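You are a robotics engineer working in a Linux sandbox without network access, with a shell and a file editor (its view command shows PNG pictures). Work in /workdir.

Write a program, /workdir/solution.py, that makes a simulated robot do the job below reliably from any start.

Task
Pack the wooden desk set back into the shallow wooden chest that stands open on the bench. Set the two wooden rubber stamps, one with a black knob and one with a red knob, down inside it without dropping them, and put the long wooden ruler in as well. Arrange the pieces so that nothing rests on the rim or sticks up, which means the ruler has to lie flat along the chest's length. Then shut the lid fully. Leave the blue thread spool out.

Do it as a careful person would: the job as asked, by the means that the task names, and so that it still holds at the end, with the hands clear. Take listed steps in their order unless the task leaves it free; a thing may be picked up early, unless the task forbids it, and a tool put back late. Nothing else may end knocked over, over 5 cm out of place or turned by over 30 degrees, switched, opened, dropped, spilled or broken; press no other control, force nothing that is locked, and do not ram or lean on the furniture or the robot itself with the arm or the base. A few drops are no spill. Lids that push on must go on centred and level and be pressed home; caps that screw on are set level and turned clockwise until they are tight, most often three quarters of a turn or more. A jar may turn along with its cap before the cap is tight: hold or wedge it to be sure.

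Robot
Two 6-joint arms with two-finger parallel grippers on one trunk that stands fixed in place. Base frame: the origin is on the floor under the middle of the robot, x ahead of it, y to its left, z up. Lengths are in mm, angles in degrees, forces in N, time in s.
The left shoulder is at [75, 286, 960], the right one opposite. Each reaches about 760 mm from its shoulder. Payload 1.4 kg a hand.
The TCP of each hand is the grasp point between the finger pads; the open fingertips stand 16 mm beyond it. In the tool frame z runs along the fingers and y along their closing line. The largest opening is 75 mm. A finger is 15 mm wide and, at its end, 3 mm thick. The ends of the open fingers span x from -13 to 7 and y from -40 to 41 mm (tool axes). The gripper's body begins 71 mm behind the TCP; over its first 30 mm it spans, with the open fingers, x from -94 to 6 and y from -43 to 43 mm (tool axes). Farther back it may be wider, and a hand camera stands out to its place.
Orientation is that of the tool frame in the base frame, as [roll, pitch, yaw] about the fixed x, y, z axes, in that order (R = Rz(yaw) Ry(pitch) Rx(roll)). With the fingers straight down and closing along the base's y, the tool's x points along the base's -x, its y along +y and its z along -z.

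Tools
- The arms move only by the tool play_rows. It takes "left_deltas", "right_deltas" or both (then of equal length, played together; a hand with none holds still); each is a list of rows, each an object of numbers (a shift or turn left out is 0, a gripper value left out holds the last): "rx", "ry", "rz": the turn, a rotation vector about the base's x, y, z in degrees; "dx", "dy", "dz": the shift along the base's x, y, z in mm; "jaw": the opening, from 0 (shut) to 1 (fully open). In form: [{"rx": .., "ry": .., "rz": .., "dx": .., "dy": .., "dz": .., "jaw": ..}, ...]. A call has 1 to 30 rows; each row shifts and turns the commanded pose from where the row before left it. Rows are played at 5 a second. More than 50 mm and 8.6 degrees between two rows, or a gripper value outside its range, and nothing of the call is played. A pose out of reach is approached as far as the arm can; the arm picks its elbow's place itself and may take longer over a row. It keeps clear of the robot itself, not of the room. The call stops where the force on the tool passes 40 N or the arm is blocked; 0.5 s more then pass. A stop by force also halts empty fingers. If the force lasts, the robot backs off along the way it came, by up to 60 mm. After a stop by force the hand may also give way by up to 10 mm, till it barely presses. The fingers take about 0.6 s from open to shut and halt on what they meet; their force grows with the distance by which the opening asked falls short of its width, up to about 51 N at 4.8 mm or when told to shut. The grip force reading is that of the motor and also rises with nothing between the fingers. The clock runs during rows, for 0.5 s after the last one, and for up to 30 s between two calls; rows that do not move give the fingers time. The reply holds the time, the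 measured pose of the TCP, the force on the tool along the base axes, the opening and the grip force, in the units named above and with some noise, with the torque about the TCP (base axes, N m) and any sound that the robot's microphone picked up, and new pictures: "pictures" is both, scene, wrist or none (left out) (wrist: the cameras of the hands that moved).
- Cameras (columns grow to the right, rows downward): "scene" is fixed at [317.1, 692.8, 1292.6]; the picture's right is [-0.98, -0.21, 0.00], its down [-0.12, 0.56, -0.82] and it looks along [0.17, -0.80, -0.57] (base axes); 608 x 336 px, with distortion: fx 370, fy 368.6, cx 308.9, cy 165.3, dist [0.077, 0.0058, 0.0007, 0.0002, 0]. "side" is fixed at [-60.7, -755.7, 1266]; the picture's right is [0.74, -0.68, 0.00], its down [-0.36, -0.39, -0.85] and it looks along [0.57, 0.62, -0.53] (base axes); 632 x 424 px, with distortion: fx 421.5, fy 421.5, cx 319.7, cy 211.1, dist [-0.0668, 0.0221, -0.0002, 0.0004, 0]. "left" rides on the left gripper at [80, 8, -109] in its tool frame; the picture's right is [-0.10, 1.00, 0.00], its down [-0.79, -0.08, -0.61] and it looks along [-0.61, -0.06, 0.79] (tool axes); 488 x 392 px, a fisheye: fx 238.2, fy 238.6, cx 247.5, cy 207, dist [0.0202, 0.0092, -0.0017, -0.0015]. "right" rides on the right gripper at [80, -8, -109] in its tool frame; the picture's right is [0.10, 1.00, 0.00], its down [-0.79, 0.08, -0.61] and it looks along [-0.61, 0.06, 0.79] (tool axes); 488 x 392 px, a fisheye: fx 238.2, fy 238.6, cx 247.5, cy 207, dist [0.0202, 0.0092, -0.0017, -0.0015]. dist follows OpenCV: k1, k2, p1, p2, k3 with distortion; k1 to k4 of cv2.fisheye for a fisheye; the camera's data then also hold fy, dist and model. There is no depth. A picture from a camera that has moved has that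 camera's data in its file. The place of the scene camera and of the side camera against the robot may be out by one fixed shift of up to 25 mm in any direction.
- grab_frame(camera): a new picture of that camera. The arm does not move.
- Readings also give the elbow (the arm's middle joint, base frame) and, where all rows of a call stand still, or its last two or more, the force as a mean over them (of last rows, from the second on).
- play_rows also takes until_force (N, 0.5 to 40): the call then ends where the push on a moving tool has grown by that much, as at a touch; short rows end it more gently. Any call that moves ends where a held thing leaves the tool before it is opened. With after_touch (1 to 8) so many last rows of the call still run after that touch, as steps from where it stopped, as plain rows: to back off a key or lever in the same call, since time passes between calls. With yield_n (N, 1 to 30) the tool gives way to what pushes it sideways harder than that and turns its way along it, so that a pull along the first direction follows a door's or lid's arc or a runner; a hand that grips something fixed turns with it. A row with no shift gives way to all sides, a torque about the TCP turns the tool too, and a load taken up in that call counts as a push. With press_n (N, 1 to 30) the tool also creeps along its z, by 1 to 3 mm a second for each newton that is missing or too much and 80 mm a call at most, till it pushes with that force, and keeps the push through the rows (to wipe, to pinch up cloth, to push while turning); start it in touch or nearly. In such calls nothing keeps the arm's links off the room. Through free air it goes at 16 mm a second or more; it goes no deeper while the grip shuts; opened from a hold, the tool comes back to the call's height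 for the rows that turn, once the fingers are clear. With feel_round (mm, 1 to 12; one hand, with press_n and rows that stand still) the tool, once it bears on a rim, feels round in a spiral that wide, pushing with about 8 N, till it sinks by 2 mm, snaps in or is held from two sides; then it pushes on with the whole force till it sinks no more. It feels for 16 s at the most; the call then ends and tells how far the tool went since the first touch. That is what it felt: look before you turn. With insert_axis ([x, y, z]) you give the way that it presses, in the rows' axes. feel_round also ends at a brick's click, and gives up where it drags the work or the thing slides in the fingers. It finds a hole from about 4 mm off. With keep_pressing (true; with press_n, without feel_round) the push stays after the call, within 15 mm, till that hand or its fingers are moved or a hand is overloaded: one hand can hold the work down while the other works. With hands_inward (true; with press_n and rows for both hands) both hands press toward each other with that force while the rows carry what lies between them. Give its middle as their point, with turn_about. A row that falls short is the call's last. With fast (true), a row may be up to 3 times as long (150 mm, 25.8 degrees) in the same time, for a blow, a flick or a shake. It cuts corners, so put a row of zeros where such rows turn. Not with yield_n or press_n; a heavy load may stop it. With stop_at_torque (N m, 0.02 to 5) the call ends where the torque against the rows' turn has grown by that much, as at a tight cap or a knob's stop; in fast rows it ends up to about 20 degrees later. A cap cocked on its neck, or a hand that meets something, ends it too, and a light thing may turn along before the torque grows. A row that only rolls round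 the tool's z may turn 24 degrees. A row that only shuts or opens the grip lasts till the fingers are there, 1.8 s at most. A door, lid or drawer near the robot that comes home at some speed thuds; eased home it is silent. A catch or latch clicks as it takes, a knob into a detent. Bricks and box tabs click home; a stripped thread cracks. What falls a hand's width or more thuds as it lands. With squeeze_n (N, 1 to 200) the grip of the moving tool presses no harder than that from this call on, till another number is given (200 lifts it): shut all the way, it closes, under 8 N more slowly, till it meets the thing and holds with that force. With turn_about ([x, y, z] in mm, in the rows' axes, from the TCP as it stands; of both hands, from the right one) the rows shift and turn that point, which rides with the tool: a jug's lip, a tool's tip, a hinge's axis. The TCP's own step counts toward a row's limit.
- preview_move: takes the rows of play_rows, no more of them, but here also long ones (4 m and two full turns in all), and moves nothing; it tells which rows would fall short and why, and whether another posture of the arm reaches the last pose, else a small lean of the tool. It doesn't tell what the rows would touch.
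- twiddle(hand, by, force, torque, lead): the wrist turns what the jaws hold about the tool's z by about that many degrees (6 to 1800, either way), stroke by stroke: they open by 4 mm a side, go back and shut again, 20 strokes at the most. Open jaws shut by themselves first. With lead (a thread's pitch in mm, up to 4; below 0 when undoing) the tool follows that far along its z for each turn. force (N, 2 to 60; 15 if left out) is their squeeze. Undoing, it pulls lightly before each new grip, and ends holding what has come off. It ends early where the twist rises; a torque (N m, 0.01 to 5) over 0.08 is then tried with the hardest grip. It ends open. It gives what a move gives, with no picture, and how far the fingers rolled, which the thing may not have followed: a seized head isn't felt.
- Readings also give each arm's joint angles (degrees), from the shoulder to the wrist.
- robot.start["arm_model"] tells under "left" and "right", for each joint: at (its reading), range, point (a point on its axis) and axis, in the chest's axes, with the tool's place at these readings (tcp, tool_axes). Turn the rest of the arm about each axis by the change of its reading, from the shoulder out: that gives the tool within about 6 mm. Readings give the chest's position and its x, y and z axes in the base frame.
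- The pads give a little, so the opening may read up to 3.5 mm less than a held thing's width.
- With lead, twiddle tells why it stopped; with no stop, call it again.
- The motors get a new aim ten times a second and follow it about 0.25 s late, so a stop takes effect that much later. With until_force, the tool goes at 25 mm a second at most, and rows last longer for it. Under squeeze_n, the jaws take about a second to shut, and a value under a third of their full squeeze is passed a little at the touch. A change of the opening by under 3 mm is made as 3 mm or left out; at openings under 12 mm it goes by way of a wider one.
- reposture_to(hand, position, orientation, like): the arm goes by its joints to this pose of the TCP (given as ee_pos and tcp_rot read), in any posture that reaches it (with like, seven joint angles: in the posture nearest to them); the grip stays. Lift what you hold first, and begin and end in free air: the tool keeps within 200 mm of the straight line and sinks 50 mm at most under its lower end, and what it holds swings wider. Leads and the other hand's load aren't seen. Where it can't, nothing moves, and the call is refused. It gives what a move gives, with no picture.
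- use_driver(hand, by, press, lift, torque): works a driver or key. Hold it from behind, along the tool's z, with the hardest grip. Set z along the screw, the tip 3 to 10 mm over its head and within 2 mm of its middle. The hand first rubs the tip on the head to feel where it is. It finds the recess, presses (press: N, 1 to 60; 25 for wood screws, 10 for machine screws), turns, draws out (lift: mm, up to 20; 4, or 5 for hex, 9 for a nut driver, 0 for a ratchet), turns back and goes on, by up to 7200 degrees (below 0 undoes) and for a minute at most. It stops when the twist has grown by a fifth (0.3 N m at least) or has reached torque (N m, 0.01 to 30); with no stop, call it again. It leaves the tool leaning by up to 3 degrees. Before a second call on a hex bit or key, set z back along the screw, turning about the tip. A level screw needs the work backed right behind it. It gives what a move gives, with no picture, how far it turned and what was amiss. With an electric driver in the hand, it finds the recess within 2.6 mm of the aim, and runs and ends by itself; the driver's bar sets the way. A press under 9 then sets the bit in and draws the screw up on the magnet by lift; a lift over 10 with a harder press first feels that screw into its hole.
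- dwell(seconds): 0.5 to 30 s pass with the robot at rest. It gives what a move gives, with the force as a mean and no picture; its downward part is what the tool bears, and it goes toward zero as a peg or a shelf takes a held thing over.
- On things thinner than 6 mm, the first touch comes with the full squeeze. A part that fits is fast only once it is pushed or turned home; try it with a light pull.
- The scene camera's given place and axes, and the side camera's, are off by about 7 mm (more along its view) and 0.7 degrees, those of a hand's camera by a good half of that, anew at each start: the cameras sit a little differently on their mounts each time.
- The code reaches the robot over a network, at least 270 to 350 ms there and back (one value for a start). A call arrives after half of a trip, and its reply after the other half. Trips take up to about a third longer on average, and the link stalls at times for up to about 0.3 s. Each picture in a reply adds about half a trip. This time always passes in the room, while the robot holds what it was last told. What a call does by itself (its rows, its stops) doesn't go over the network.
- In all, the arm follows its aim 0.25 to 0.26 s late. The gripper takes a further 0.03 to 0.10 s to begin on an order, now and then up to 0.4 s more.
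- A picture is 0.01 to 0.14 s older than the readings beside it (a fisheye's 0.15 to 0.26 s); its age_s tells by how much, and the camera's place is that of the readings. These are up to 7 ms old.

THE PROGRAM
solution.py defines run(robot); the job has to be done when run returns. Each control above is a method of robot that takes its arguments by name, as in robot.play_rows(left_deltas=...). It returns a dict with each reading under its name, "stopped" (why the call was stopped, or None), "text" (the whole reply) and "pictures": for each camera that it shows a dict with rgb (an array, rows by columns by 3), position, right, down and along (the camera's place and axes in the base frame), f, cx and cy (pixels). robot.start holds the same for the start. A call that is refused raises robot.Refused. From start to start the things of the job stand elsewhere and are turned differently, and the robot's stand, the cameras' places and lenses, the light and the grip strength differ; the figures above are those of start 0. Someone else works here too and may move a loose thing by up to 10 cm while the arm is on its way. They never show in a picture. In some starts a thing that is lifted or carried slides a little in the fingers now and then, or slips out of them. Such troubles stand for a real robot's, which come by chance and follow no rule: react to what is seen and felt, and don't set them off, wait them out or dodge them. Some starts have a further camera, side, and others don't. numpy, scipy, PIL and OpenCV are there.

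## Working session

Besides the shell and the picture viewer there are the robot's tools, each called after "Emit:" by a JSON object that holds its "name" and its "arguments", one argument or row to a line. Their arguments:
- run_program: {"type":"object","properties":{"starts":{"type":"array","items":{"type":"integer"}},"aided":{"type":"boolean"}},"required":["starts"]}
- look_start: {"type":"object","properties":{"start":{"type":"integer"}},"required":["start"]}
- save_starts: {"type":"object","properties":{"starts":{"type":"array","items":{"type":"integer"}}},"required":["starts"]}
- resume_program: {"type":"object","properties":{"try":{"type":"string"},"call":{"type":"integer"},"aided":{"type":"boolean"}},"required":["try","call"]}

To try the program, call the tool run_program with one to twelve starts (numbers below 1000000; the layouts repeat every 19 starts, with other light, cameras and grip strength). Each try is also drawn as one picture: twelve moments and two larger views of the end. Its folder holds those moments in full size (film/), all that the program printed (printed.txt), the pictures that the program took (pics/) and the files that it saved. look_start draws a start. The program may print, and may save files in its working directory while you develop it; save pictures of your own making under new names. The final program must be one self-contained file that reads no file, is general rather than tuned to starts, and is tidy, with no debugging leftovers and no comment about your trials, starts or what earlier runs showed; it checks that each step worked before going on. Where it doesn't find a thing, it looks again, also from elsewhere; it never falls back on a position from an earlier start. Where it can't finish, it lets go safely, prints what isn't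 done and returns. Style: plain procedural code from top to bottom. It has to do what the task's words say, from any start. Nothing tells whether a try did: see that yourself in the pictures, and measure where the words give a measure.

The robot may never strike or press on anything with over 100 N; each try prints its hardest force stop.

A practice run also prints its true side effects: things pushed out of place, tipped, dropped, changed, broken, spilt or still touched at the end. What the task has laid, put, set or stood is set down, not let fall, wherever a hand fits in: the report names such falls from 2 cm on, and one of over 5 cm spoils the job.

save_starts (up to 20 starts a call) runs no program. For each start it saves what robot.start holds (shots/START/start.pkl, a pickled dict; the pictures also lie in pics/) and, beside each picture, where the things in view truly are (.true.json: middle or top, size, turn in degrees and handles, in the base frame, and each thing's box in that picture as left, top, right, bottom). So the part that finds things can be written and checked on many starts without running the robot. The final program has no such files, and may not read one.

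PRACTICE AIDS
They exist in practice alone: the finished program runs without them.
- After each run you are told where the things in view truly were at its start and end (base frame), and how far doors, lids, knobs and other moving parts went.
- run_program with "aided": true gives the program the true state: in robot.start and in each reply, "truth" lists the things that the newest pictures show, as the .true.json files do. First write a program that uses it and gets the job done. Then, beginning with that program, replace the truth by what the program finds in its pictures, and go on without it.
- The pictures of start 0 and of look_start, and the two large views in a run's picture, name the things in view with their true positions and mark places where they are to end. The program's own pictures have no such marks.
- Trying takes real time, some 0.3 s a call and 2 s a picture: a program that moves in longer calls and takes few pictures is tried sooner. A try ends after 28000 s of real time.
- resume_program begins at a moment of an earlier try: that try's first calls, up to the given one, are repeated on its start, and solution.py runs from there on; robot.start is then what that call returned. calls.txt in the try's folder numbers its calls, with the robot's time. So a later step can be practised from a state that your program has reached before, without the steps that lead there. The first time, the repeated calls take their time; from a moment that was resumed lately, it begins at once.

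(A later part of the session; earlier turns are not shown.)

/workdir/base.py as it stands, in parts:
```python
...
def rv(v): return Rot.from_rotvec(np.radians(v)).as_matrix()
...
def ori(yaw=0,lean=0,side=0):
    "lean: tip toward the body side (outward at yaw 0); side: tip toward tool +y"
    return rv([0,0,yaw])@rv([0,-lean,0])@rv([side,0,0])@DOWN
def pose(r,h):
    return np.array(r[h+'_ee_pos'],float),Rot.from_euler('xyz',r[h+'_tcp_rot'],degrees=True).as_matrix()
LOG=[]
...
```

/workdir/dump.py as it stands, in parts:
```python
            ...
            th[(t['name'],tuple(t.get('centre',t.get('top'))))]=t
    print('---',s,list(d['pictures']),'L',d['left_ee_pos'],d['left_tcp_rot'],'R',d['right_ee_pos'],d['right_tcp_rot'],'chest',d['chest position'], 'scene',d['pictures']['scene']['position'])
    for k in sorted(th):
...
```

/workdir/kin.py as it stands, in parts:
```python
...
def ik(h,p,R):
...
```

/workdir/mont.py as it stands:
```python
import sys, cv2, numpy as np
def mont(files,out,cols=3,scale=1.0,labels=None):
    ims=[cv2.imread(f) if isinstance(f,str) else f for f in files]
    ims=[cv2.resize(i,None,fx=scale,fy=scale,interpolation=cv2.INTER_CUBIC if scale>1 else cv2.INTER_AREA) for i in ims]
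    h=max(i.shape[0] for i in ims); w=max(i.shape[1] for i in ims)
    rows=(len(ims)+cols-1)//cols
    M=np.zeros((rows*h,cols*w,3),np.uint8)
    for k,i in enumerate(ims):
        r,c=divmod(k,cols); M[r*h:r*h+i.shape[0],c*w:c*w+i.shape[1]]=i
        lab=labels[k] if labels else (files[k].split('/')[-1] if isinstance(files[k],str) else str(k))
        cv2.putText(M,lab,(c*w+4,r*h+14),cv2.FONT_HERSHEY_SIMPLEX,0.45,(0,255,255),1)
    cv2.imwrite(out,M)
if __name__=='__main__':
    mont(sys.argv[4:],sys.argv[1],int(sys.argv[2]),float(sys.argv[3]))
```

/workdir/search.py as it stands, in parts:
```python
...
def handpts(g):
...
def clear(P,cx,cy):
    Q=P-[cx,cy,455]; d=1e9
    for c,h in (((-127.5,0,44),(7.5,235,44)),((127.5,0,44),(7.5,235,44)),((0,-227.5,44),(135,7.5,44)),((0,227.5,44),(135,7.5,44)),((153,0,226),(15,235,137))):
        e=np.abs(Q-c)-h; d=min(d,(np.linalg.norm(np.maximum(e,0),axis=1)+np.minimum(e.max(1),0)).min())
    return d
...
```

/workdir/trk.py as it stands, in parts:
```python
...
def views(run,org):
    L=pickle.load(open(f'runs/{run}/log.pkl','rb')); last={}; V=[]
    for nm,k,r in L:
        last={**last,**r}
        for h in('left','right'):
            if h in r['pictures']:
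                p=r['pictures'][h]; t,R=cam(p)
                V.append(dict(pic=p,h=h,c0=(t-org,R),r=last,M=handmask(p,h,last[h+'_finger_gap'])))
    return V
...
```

View /workdir/v/a.png

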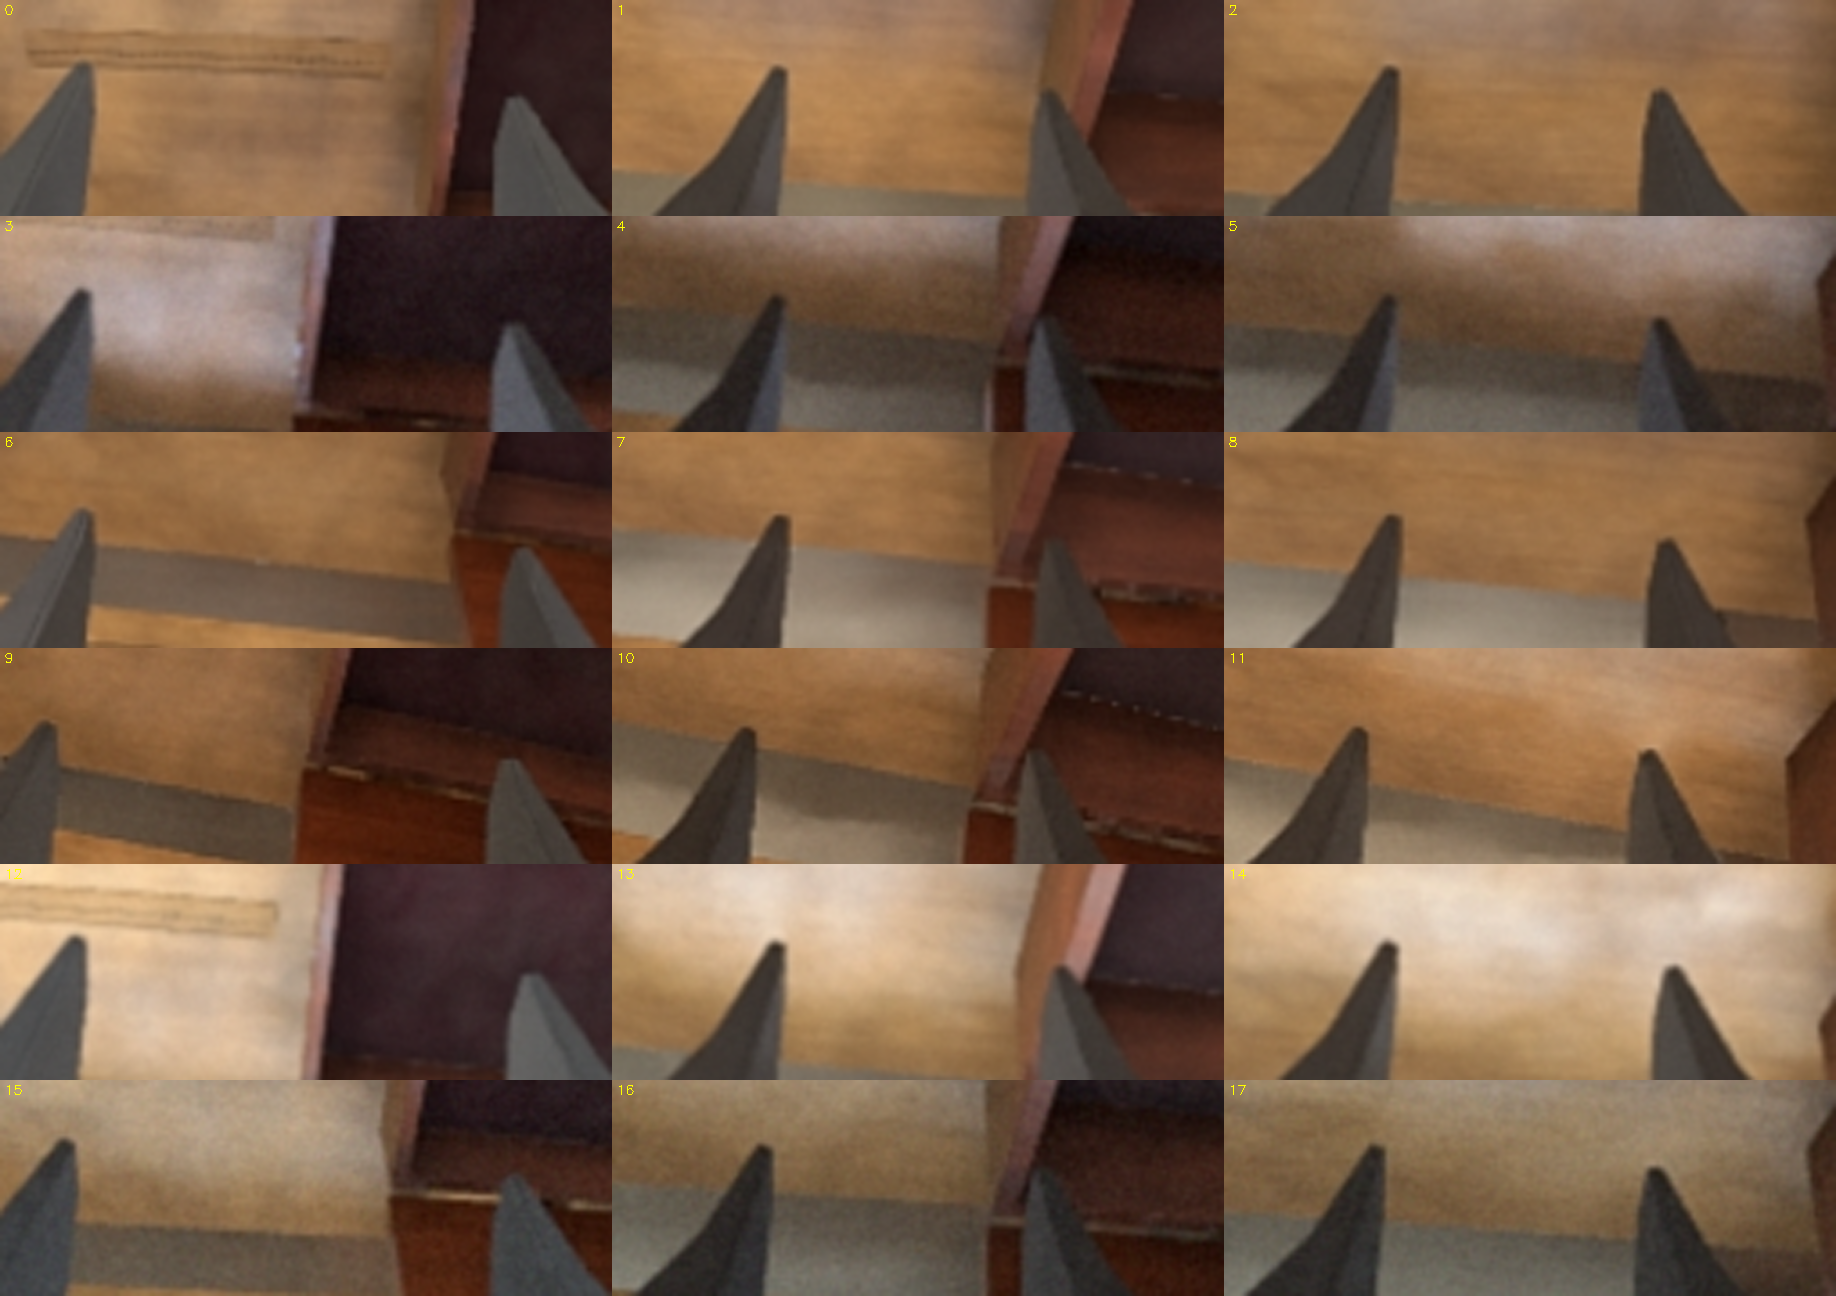

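View /workdir/v/b.png

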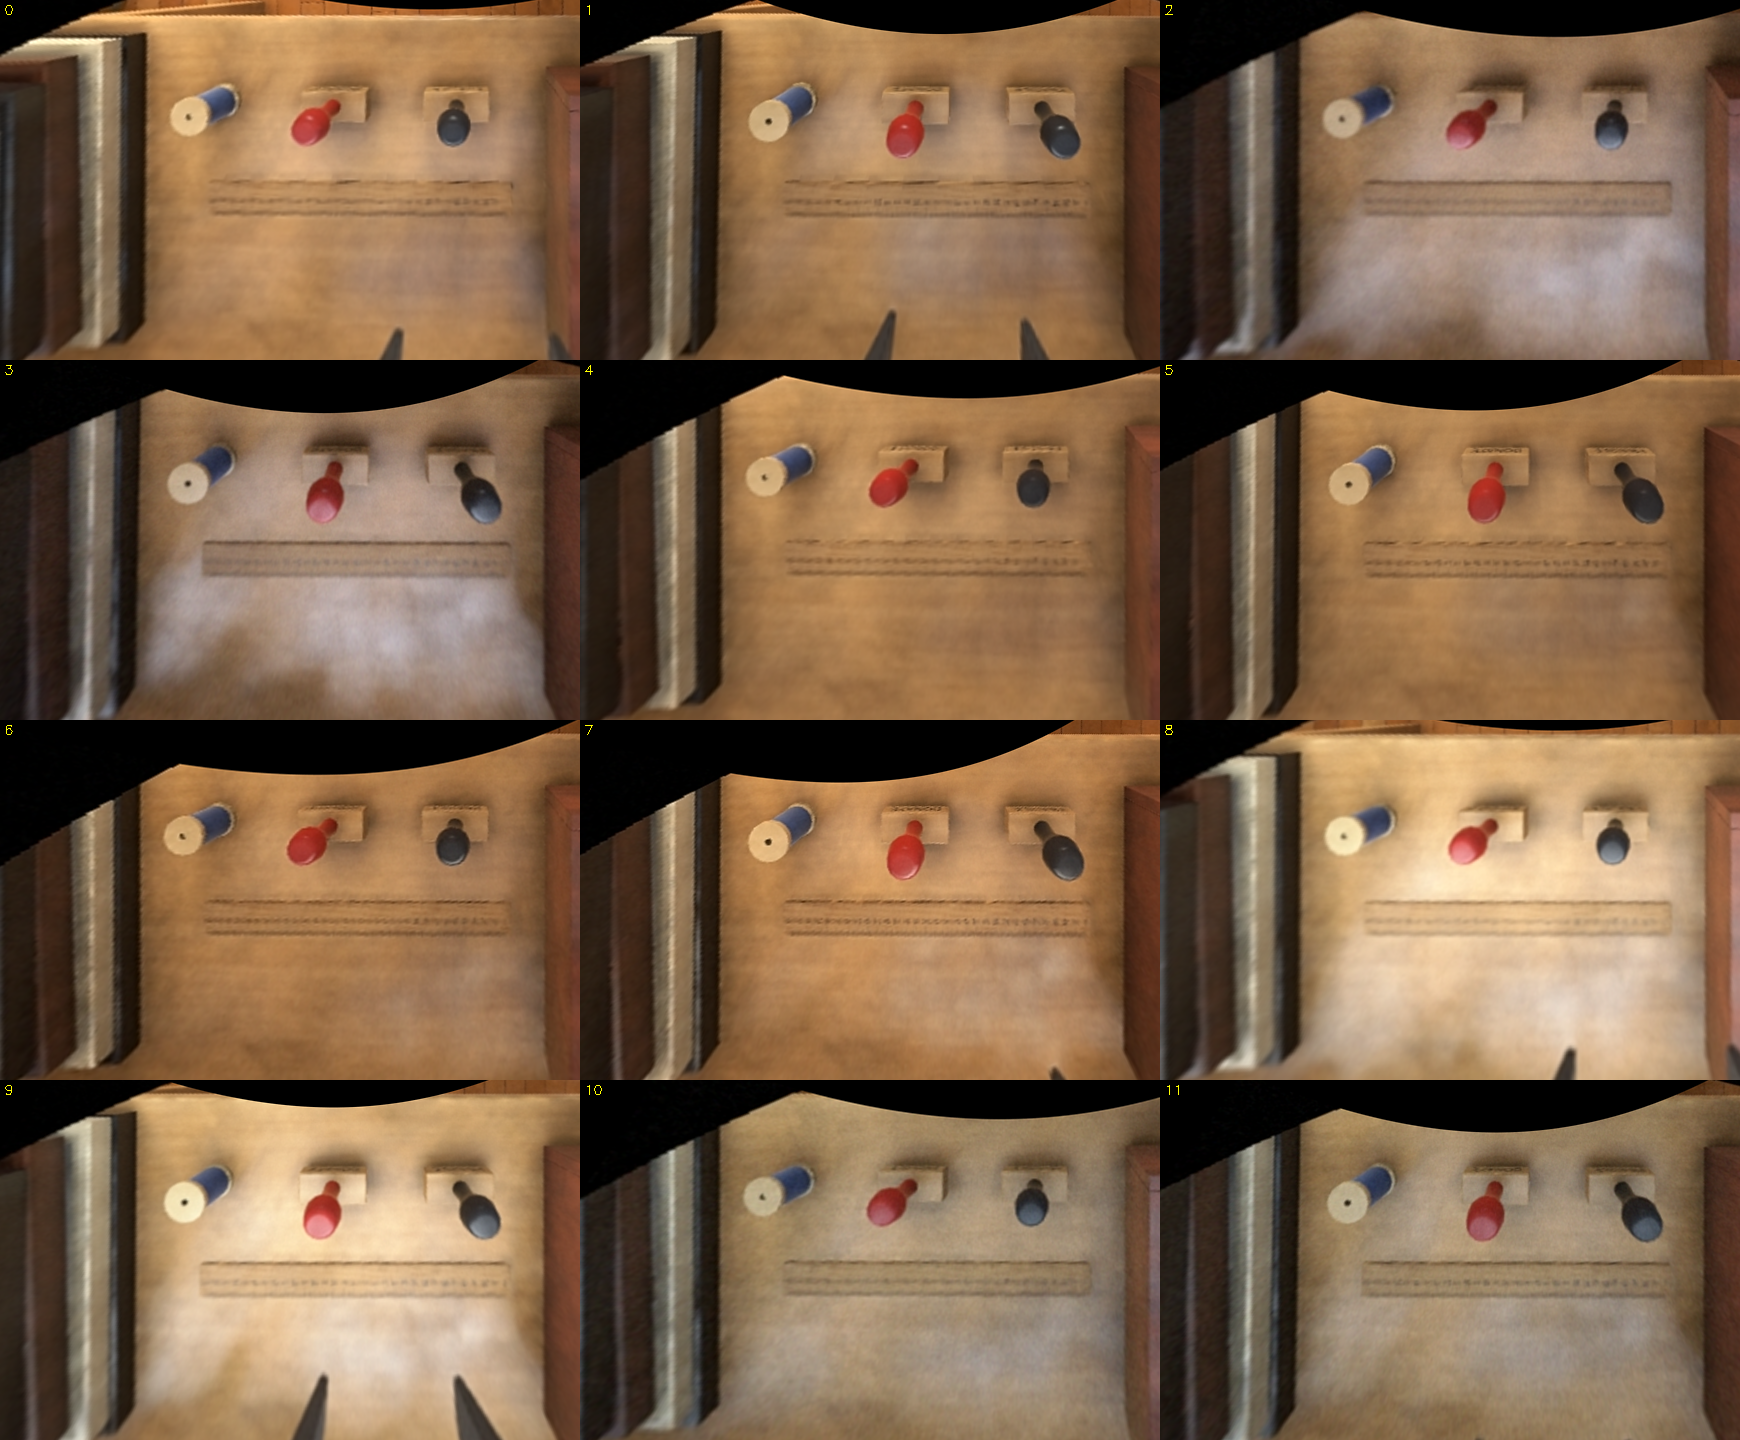

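```bash
cd /workdir; cat > search2.py <<'E'
from kin import *
import itertools
exec(open('search.py').read().split('H=handpts')[0].split('import itertools')[1])
H=handpts(44)
for cx,cy in ((540,185),(540,85),(490,85),(440,85)):
  print(cx,cy)
  for off in (50,70,90,110,130):
    row=[]
    for lean in (0,10,20,30):
      b=None
      for dev in (0,-8):
        for side in range(0,31,5):
          R=rv([0,0,dev])@rv([0,-side,0])@ori(90,lean)
          u=rv([0,0,dev])@[0,1,0]
          y=cy-222+10+(156-off)*u[1]+17*abs(u[0])
          for x in range(cx-95,cx+20,3):
            tip=np.array([x,y,468+6+20*np.sin(np.radians(side))]); p=tip-16*R[:,2]
            if x-(156-off)*u[0]-17<cx-112: continue
            q,D=ik('right',p,R)
            if abs(q[5])>114: continue
            if b is not None and D+side*0.3>=b[0]: break
            if clear(p+H@R.T,cx,cy)>=8:
                b=(D+side*0.3,int(D),dev,side,x-cx); break
      row.append(b and b[1:])
    print('  ',off,row)
E
python3 search2.py
```

```text
540 185
   50 [(570, 0, 30, -23), (538, 0, 30, -23), (517, 0, 25, -32), None]
   70 [(556, 0, 30, -23), (525, 0, 30, -23), (505, 0, 25, -32), (487, 0, 30, -23)]
   90 [(542, 0, 30, -23), (513, 0, 30, -23), (493, 0, 25, -32), (476, 0, 30, -23)]
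   110 [(529, 0, 30, -23), (501, 0, 30, -23), (482, 0, 25, -32), (473, -8, 25, -26)]
   130 [(516, 0, 30, -23), (489, 0, 30, -23), (481, -8, 25, -26), None]
540 85
   50 [(504, 0, 30, -23), (478, 0, 30, -23), (462, 0, 25, -32), None]
   70 [(493, 0, 30, -23), (467, 0, 30, -23), (452, 0, 25, -32), (440, 0, 30, -23)]
   90 [(481, 0, 30, -23), (457, 0, 30, -23), (444, 0, 25, -32), (433, 0, 30, -23)]
   110 [(471, 0, 30, -23), (448, 0, 30, -23), (436, 0, 25, -32), (431, -8, 25, -26)]
   130 [(461, 0, 30, -23), (439, 0, 30, -23), (436, -8, 25, -26), None]
490 85
   50 [(474, 0, 30, -23), (446, 0, 30, -23), (428, 0, 25, -32), None]
   70 [(462, 0, 30, -23), (435, 0, 30, -23), (418, 0, 25, -32), (407, 0, 25, -32)]
   90 [(450, 0, 30, -23), (425, 0, 30, -23), (409, 0, 25, -32), (399, 0, 25, -32)]
   110 [(439, 0, 30, -23), (415, 0, 30, -23), (400, 0, 25, -32), (396, -8, 25, -26)]
   130 [(428, 0, 30, -23), (405, 0, 30, -23), (400, -8, 25, -26), None]
440 85
   50 [(447, 0, 30, -23), (418, 0, 30, -23), (398, 0, 25, -32), None]
   70 [(434, 0, 30, -23), (406, 0, 30, -23), (387, 0, 25, -32), (376, 0, 25, -32)]
   90 [(422, 0, 30, -23), (395, 0, 30, -23), (378, 0, 25, -32), (367, 0, 25, -32)]
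   110 [(410, 0, 30, -23), (385, 0, 30, -23), (368, 0, 25, -32), (364, -8, 25, -26)]
   130 [(398, 0, 30, -23), (375, 0, 30, -23), (368, -8, 25, -26), None]
```

```bash
cd /workdir; ls runs/003_start0/pics | tr '\n' ' '; python3 mont.py v/a.png 4 1 $(ls runs/003_start0/pics/*right.png | head -16)
```

```text
000_left.json 000_left.png 000_right.json 000_right.png 000_scene.json 000_scene.png 000_side.json 000_side.png 002_right.json 002_right.png 004_right.json 004_right.png 005_right.json 005_right.png 006_right.json 006_right.png 008_right.json 008_right.png 009_right.json 009_right.png 009_scene.json 009_scene.png 010_right.json 010_right.png 011_right.json 011_right.png 012_right.json 012_right.png 014_right.json 014_right.png 015_right.json 015_right.png 016_right.json 016_right.png 018_right.json 018_right.png 021_right.json 021_right.png 022_right.json 022_right.png 023_right.json 023_right.png 025_right.json 025_right.png 026_right.json 026_right.png 028_right.json 028_right.png 028_scene.json 028_scene.png 029_right.json 029_right.png 030_right.json 030_right.png 031_right.json 031_right.png 033_right.json 033_right.png 034_right.json 034_right.png 035_right.json 035_right.png 036_right.json 036_right.png 039_right.json 039_right.png 041_right.json 041_right.png 042_right.json 042_right.png 044_right.json 044_right.png 045_right.json 045_right.png 046_right.json 046_right.png 048_right.json 048_right.png 049_right.json 049_right.png 050_right.json 050_right.png 052_right.json 052_right.png 053_right.json 053_right.png 
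```

View /workdir/v/a.png

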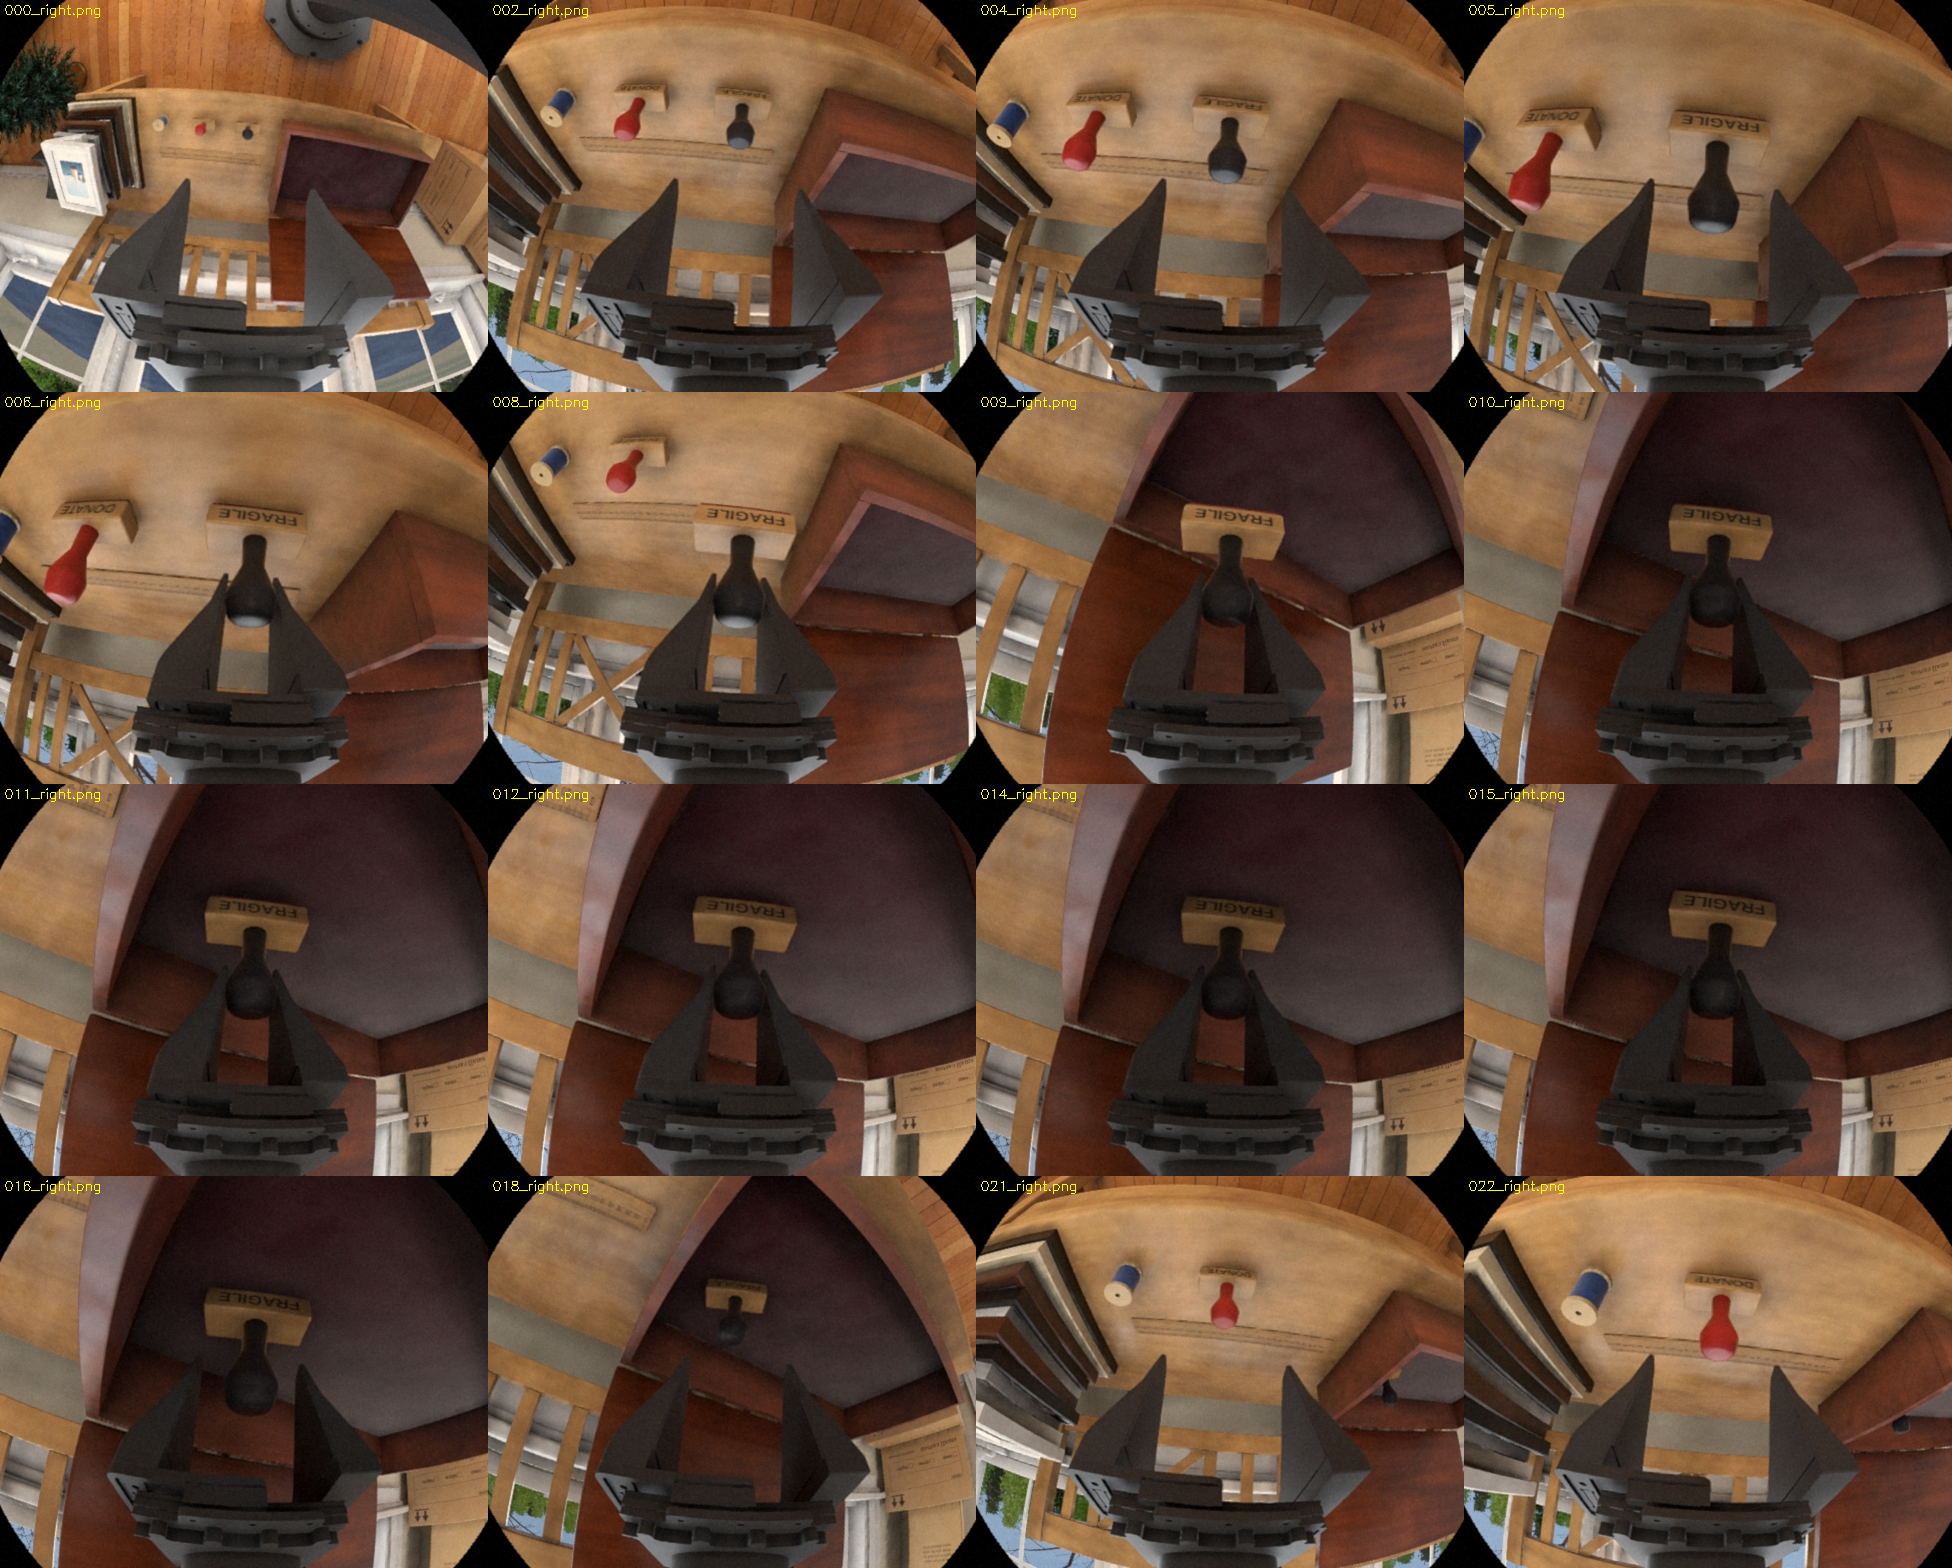

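```bash
cd /workdir; mkdir -p src; cat > src/a_core.py <<'E'
"""Pack two rubber stamps and a ruler into the open chest, then shut its lid.

Places are given in the chest's frame: the origin lies on the bench under the
middle of the chest, x points to the hinge, y along the chest's length, z up.
The arms' readings are some degrees off, so every picture of a hand camera is
matched to the chest's edges and corrects a model of that arm.
"""
import itertools

import cv2
import numpy as np
from scipy.spatial.transform import Rotation

X, Y, Z = np.eye(3)

# The chest: half its outer depth and length, and the heights of rim and floor.
HALF_X, HALF_Y, WALL, RIM, FLOOR = 134.3, 235.6, 12.4, 87.0, 13.5
HINGE = np.array([137.0, 0.0, 89.0])
LID_MIDDLE, LID_HALF = np.array([-136.8, 0.0, 10.9]), np.array([134.9, 237.0, 7.2])
LID_OPEN = 92.0

# The arm's links, and the longest stretch from shoulder to wrist that is used.
UPPER_ARM, FOREARM, WRIST_LINK, STRETCH = 264.0, 252.3, 74.0, 503.0
WRIST_IN_TOOL = np.array([-43.9, 0.0, -166.5])
FULL_GAP, TIP = 75.0, 16.0

# The model of an arm's errors: six joint offsets, the chest's place, and the
# shift and turn of the camera on its mount. These are their spreads.
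ERROR_SPREAD = np.array([4, .5, .5, 3, 3, 3, 40, 40, 40, 3.5, 3.5, 3.5, .4, .4, .4])
VIEW_SPREAD = np.array([1.2, 1.2, 1.2, .2, .2, .2])


# ------------------------------------------------------------------ geometry

def turn(vector):
    return Rotation.from_rotvec(vector, degrees=True).as_matrix()


def turn_vector(matrix):
    return Rotation.from_matrix(matrix).as_rotvec(degrees=True)


def unit(vectors):
    return vectors / (np.linalg.norm(vectors, axis=-1, keepdims=True) + 1e-12)


def pointing(yaw, lean, roll=0.0):
    """Tool axes for fingers that lean out of the vertical toward the heading yaw."""
    return turn(yaw * Z) @ turn(roll * X) @ turn(-lean * Y) @ np.diag([-1.0, 1.0, -1.0])


def chest_boxes(lid):
    """Four walls, the floor and the lid, each as (middle, half size, axes)."""
    level = np.eye(3)
    boxes = []
    for s in (-1, 1):
        boxes.append(([s * (HALF_X - WALL / 2), 0, RIM / 2], [WALL / 2, HALF_Y, RIM / 2], level))
        boxes.append(([0, s * (HALF_Y - WALL / 2), RIM / 2], [HALF_X, WALL / 2, RIM / 2], level))
    boxes.append(([0, 0, FLOOR / 2], [HALF_X, HALF_Y, FLOOR / 2], level))
    boxes.append((HINGE + turn(lid * Y) @ LID_MIDDLE, LID_HALF, turn(lid * Y)))
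    return boxes


def first_hit(origin, rays, boxes):
    """How far each ray runs till it meets a box, and which box that is (-1: none)."""
    nearest, which = np.full(len(rays), 1e6), np.full(len(rays), -1)
    for i, (middle, half, axes) in enumerate(boxes):
        start, way = (origin - middle) @ axes, rays @ axes + 1e-12
        low, high = (-np.array(half) - start) / way, (half - start) / way
        enter, leave = np.minimum(low, high).max(1), np.maximum(low, high).min(1)
        hit = (enter <= leave) & (enter > 0) & (enter < nearest)
        nearest[hit], which[hit] = enter[hit], i
    return nearest, which


# ------------------------------------------------------------------ arm model

def posture(arm, pos, rot):
    """Joint axes as (point, axis), stretch, and wrist pitch and roll for a pose as read."""
    wrist = pos + rot @ WRIST_IN_TOOL
    out = unit((wrist - arm["base"]) * [1, 1, 0])
    across = np.cross(Z, out)
    last_link = unit(rot[:, 2] - across * (across @ rot[:, 2]))
    shoulder, joint4 = arm["base"] + 20 * out, wrist - WRIST_LINK * last_link
    stretch = np.linalg.norm(joint4 - shoulder)
    cosine = (UPPER_ARM ** 2 + stretch ** 2 - FOREARM ** 2) / (2 * UPPER_ARM * stretch)
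    bend = np.degrees(np.arccos(np.clip(cosine, -1, 1)))
    elbow = shoulder + UPPER_ARM * turn(-bend * across) @ unit(joint4 - shoulder)
    fore, axis5 = unit(joint4 - elbow), np.cross(across, last_link)
    pitch = np.degrees(np.arctan2(np.cross(fore, last_link) @ across, fore @ last_link)) - 13.7
    roll = np.degrees(np.arctan2(np.cross(axis5, rot[:, 0]) @ rot[:, 2], axis5 @ rot[:, 0]))
    axes = [(arm["base"], Z), (shoulder, across), (elbow, across), (joint4, across),
            (wrist, axis5), (wrist, rot[:, 2])]
    return axes, stretch, pitch, roll


def true_pose(arm, pos, rot, errors):
    """The pose in the chest's frame for a pose as read."""
    for (point, axis), offset in zip(posture(arm, pos, rot)[0][::-1], errors[5::-1]):
        joint = turn(offset * axis)
        pos, rot = point + joint @ (pos - point), joint @ rot
    return pos + errors[6:9], rot


def read_pose(arm, pos, rot):
    """The pose as read that truly brings the tool to this pose in the chest's frame."""
    heading = turn(-arm["errors"][0] * Z)
    aim_pos = arm["base"] + heading @ (pos - arm["errors"][6:9] - arm["base"])
    aim_rot = heading @ rot
    for _ in range(4):
        got_pos, got_rot = true_pose(arm, aim_pos, aim_rot, arm["errors"])
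        aim_pos, aim_rot = aim_pos + heading @ (pos - got_pos), aim_rot @ got_rot.T @ rot
    return aim_pos, aim_rot


def strain(arm, pos, rot):
    """How far a pose lies beyond what the arm does with ease; below 0 it is reachable."""
    _, stretch, pitch, roll = posture(arm, *read_pose(arm, pos, rot))
    return max(stretch - STRETCH, abs(pitch) - 83, abs(roll) - 113)


def tool_pose(arm):
    return true_pose(arm, arm["pos"], arm["rot"], arm["errors"])


def mounted(arm, errors):
    """The camera's place and axes in the tool frame."""
    return arm["mount"][0] + errors[9:12], turn(errors[12:15]) @ arm["mount"][1]


def camera_pose(arm, errors):
    pos, rot = true_pose(arm, arm["pos"], arm["rot"], errors)
    place, axes = mounted(arm, errors)
    return pos + rot @ place, rot @ axes


def take_readings(arm, reply):
    side = arm["side"]
    arm["pos"] = np.array(reply[side + "_ee_pos"], float)
    arm["rot"] = Rotation.from_euler("xyz", reply[side + "_tcp_rot"], degrees=True).as_matrix()
    arm["gap"] = reply[side + "_finger_gap"]


def new_arm(start, side):
    base = np.array(start["arm_model"][side]["point"][0]) * [1, 1, 0] + start["chest position"]
    arm = {"side": side, "base": base, "errors": np.zeros(15), "doubt": np.diag(ERROR_SPREAD ** 2)}
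    take_readings(arm, start)
    picture = start["pictures"][side]
    axes = np.array([picture["right"], picture["down"], picture["along"]]).T
    arm["mount"] = ((picture["position"] - arm["pos"]) @ arm["rot"],
                    turn(turn_vector(arm["rot"].T @ axes)))
    return arm


# ------------------------------------------------------------------ pictures

def project(picture, camera, points):
    """Pixels of points in a fisheye picture."""
    local = (points - camera[0]) @ camera[1]
    off_axis = np.hypot(local[..., 0], local[..., 1]) + 1e-9
    angle = np.arctan2(off_axis, local[..., 2])
    scale = angle * np.polyval([*picture["dist"][::-1], 1], angle ** 2) / off_axis
    return (local[..., :2] * scale[..., None] * [picture["f"], picture["fy"]]
            + [picture["cx"], picture["cy"]])


def pixel_rays(picture, camera, pixels):
    flat = (pixels - [picture["cx"], picture["cy"]]) / [picture["f"], picture["fy"]]
    angle = radius = np.linalg.norm(flat, axis=-1, keepdims=True)
    for _ in range(5):
        angle = radius / np.polyval([*picture["dist"][::-1], 1], angle ** 2)
    return np.concatenate([np.sin(angle) * unit(flat), np.cos(angle)], -1) @ camera[1].T


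def sample(image, pixels):
    """Values of an image at a two-dimensional array of pixels; 0 outside it."""
    return cv2.remap(image, pixels.astype(np.float32), None, cv2.INTER_LINEAR)


def hand_outline(gap):
    """Corner points of the two fingers and of the gripper's body, in the tool frame."""
    sections = ((TIP, -4, 2), (-15, -20, 11), (-45, -50, 23), (-71, -80, 27))
    fingers = [[(x, s * y, z) for z, back, thick in sections for x in (back, 6)
                for y in (gap / 2, gap / 2 + thick)] for s in (-1, 1)]
    body = list(itertools.product((-94, 8), (-43, 43), (-66, -130)))
    return [np.array(part, float) for part in (*fingers, body)]


def free_pixels(arm, picture):
    """1 where the picture shows the room, 0 on the hand itself and outside the lens."""
    free = np.zeros(picture["rgb"].shape[:2], np.uint8)
    cv2.circle(free, (round(picture["cx"]), round(picture["cy"])), 258, 1, -1)
    for part in hand_outline(arm["gap"]):
        pixels = project(picture, mounted(arm, arm["errors"]), part)
        cv2.fillConvexPoly(free, cv2.convexHull(pixels.astype(np.int32)), 0)
    return cv2.erode(free, np.ones((9, 9), np.uint8), borderValue=0).astype(np.float32)


def edge_points(lid):
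    """Points along the edges of chest and lid, with the edges' directions."""
    outer = ([0, 0, RIM / 2], [HALF_X, HALF_Y, RIM / 2], np.eye(3))
    hollow = ([0, 0, (RIM + FLOOR) / 2], [HALF_X - WALL, HALF_Y - WALL, (RIM - FLOOR) / 2], np.eye(3))
    points, ways = [], []
    for middle, half, axes in (outer, hollow, chest_boxes(lid)[-1]):
        for k, s, t in itertools.product(range(3), (-1, 1), (-1, 1)):
            for along in np.linspace(-1, 1, int(half[k] / 4) + 2)[1:-1]:
                points.append(middle + axes @ (np.roll([along, s, t], k) * half))
                ways.append(axes[:, k])
    points, ways = np.array(points), np.array(ways)
    off_hinge = np.linalg.norm((points - HINGE) * [1, 0, 1], axis=1) > 20
    return points[off_hinge], ways[off_hinge]


OUTSIDE, WOOD, VELVET, RIM_TOP = range(4)


def visible_edges(view, camera, lid):
    """Edge points in sight: points, pixels, normals and the surfaces on both sides."""
    points, ways = edge_points(lid)
    boxes = chest_boxes(lid)
    pixels = project(view, camera, points)
    normals = unit(project(view, camera, points + ways) - pixels)[:, ::-1] * [1, -1]
    sides = []
    for s in (-0.7, 0.7):
        rays = pixel_rays(view, camera, pixels + s * normals)
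        far, box = first_hit(camera[0], rays, boxes)
        on_top = camera[0][2] + far * rays[:, 2] > RIM - 0.01
        sides.append(np.select([box < 0, box == 4, box == 5, on_top], [OUTSIDE, VELVET, WOOD, RIM_TOP], WOOD))
    hidden_by = (np.linalg.norm(points - camera[0], axis=1)
                 - first_hit(camera[0], unit(points - camera[0]), boxes)[0])
    keep = (hidden_by < 1.5) & (sides[0] != sides[1]) & (sample(view["free"], pixels[None])[0] > 0.5)
    normals *= np.sign(sides[1] - sides[0])[:, None]
    return points[keep], pixels[keep], normals[keep], np.minimum(*sides)[keep], np.maximum(*sides)[keep]


def colour_steps(view, pixels, normals, first, second, reach):
    """Places and strengths of the steps in colour that each edge point could belong to."""
    offsets = np.arange(-reach, reach + 0.1, 0.5)
    line = pixels[:, None] + offsets[:, None] * normals[:, None]
    along = normals[:, None, ::-1] * [1, -1]
    colour = sum(sample(view["colour"], line + k * along) for k in range(-2, 3)) / 5
    before, after = (colour[:, :-4] + colour[:, 1:-3]) / 2, (colour[:, 3:-1] + colour[:, 4:]) / 2
    change = (after - before) / ((before + after).mean(2, keepdims=True) / 2 + 15)
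    size = np.linalg.norm(change, axis=2)
    red, green, blue = np.log((after + 8) / (before + 8)).transpose(2, 0, 1)
    first, second = first[:, None], second[:, None]
    step = np.select(
        [(first == OUTSIDE) & (second == RIM_TOP), first == OUTSIDE, second == VELVET],
        [size * np.where(red > green, 1, 0.5), size * np.clip((red - green) / 0.05, 0, 1),
         size * np.clip((blue - red) / 0.05, 0, 1)],
        np.maximum(change.sum(2) / np.sqrt(3), 0))
    step *= sample(view["free"], line[:, 2:-2]) > 0.5
    a, b, c = step[:, :-2], step[:, 1:-1], step[:, 2:]
    peak = (b >= a) & (b > c)
    places = offsets[3:-3] + peak * 0.25 * (a - c) / np.minimum(a - 2 * b + c, -1e-9)
    return places, peak * b ** 2 / (b ** 2 + 0.15 ** 2)


def nudged(camera, change):
    return camera[0] + change[:3], turn(change[3:]) @ camera[1]


def match_chest(view, camera, doubt, lid, widths):
    """Moves a camera pose of the given doubt till the chest's edges fit the picture.

    Returns the change, the information that the picture holds, and the share of edges found.
    """
    change, prior = np.zeros(6), np.linalg.inv(doubt)
    for width in widths:
        points, pixels, normals, first, second = visible_edges(view, nudged(camera, change), lid)
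        if len(points) < 30:
            return change, np.zeros((6, 6)), 0.0
        places, strengths = colour_steps(view, pixels, normals, first, second, int(3 * width) + 5)
        slopes = np.stack([((project(view, nudged(camera, change + 0.01 * e), points) - pixels)
                            * normals).sum(1) / 0.01 for e in np.eye(6)], 1)
        begin = change
        for spread in width * np.array([1, 1, .85, .7, .7, .6, .6]):
            misses = places - (slopes @ (change - begin))[:, None]
            pulls = strengths * np.exp(-0.5 * (misses / spread) ** 2)
            total = pulls.sum(1) + 1e-9
            found = total / (total + 0.15)
            weighted = slopes.T * found / (8 * spread ** 2)
            information = weighted @ slopes
            change = change + np.linalg.solve(
                information + prior, weighted @ ((pulls * misses).sum(1) / total) - prior @ change)
    return change, information, found.mean()


def calibrated(arm, view, lid, widths):
    """The arm with its error model corrected by this view, and how well the chest matched."""
    camera = camera_pose(arm, arm["errors"])
    slopes = []
    for e in np.eye(15):
        place, axes = camera_pose(arm, arm["errors"] + 0.01 * e)
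        slopes.append(np.r_[place - camera[0], turn_vector(axes @ camera[1].T)] / 0.01)
    slopes = np.array(slopes).T
    link = arm["doubt"] @ slopes.T
    doubt = slopes @ link + np.diag(VIEW_SPREAD ** 2)
    change, information, quality = match_chest(view, camera, doubt, lid, widths)
    errors = arm["errors"] + link @ np.linalg.solve(doubt, change)
    shrink = link @ information @ np.linalg.solve(np.eye(6) + doubt @ information, link.T)
    better = {**arm, "errors": errors, "doubt": arm["doubt"] - (shrink + shrink.T) / 2}
    return better, nudged(camera, change), quality


def new_view(arm, picture):
    return {**picture, "colour": picture["rgb"].astype(np.float32), "free": free_pixels(arm, picture)}


def hand_grey(arm, view):
    """The colour of the grey gripper, as a measure of the camera's colour cast."""
    body = np.array([[(6, y, z) for y in range(-30, 31, 4) for z in range(-70, -100, -4)]], float)
    grey = np.median(sample(view["colour"], project(view, mounted(arm, arm["errors"]), body))[0], 0)
    return grey / grey.mean()
E
cat > lib.py <<'E'
import glob,pickle,sys,time
for f in sorted(glob.glob('/workdir/src/[a-z]_*.py')): exec(compile(open(f).read(),f,'exec'))
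from mont import mont
np.set_printoptions(linewidth=200,suppress=True,precision=1)
def bgr(pic,sc=1):
    i=np.ascontiguousarray(pic['rgb'][...,::-1])
    return cv2.resize(i,None,fx=sc,fy=sc,interpolation=cv2.INTER_CUBIC) if sc!=1 else i.copy()
def dots(i,uv,sc=1,col=(0,255,0),r=14):
    for u in np.reshape(uv,(-1,2)):
        if np.abs(u).max()<3000: cv2.circle(i,tuple((((u+.5)*sc-.5)*16).astype(int)),r,col,-1,cv2.LINE_AA,4)
    return i
def load_start(s): return pickle.load(open(f'/workdir/shots/{s}/start.pkl','rb'))
def chest_of(s):
    import json
    for f in glob.glob(f'/workdir/shots/{s}/pics/*.true.json'):
        d=json.load(open(f)); d=d if isinstance(d,list) else d.get('things',d.get('truth'))
        for t in d:
            if t['name']=='silverware chest': return np.array([*t['top'][:2],455.])
E
cat > t5.py <<'E'
from lib import *
L=pickle.load(open('runs/007_start1/log.pkl','rb'))
arm=new_arm(L[0][2],'right'); print(arm['base'],arm['mount'])
for n,k,r in L[:12]:
    take_readings(arm,r); print(np.array(posture(arm,arm['pos'],arm['rot'])[1:]),r['right_joint angles'])
ims=[]
for s in range(0,12):
    st=load_start(s); arm=new_arm(st,'right' if s%2 else 'left'); v=new_view(arm,st['pictures'][arm['side']]); g=hand_grey(arm,v)
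    c=cv2.GaussianBlur(v['colour'],(0,0),2)/g; l=np.log(c+4)
    print(s,g*100,chest_of(s))
    f=np.dstack([(l[...,2]-l[...,1])*300+128,(l[...,0]-l[...,1])*0+0,(l[...,0]-l[...,1])*250]).clip(0,255).astype(np.uint8)
    m=(l[...,0]-l[...,1]>0.12)&(l[...,2]-l[...,1]>-0.03)&(v['free']>0)
    i=bgr(v); i[m]=(0,255,0); i[v['free']==0]//=2; ims.append(i)
mont(ims,'v/a.png',4)
E
python3 t5.py
```

```text
[  60.2 -299.9  960.1] (array([  80.6,   -6.2, -110.1]), array([[ 0.1, -0.8, -0.6],
       [ 1. ,  0.1,  0.1],
       [ 0. , -0.6,  0.8]]))
[399.   75.7  28.6] [28.7, 11.2, 0.0, 92.5, 75.6, 89.5, 28.6]
[398.9  75.7  28.6] [28.7, 11.2, 0.0, 92.5, 75.6, 89.5, 28.6]
[481.9  55.3  18.9] [38.7, 58.7, 0.0, 55.7, 55.3, 92.8, 18.9]
[377.7  20.3 -21. ] [28.7, 51.5, 0.0, 99.6, 20.4, 86.7, -21.0]
[393.7  15.4 -66.9] [22.3, 64.1, 0.0, 94.3, 15.4, 76.6, -66.9]
[392.5  -6.2 -57.1] [34.8, 62.6, 0.0, 94.7, -6.2, 79.8, -57.0]
[462.3  13.9   7.6] [38.7, 74.1, 0.0, 66.4, 14.0, 93.4, 7.6]
[356.4  10.5  25.7] [27.7, 45.5, 0.0, 106.3, 10.5, 98.6, 25.6]
[320.9 -16.3  12.6] [13.7, 54.4, 0.0, 116.8, -16.3, 96.1, 12.6]
[445.9  17.5 -72.4] [15.7, 80.5, 0.0, 74.2, 17.5, 66.3, -72.3]
[466.8  50.4 -55.8] [34.5, 66.0, 0.0, 64.2, 50.5, 89.3, -55.8]
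[481.2  55.1  18.4] [38.8, 60.0, 0.0, 56.1, 55.1, 93.0, 18.4]
0 [ 98.4  99.9 101.8] [540.  85. 455.]
1 [101.1 100.8  98.1] [540. 185. 455.]
2 [ 95.7  99.2 105.1] [540. 185. 455.]
3 [ 96.8  98.7 104.5] [540.  85. 455.]
4 [104.5 102.9  92.6] [440.  85. 455.]
5 [103.2 101.2  95.6] [440.  35. 455.]
6 [ 99.4 101.3  99.3] [440. -15. 455.]
7 [109.9  99.6  90.4] [490.  85. 455.]
8 [ 98.5 100.4 101.1] [540.  85. 455.]
9 [ 99.1 101.4  99.5] [540.  85. 455.]
10 [ 91.7 101.8 106.5] [540. 185. 455.]
11 [106.3 100.4  93.3] [540. 185. 455.]
```

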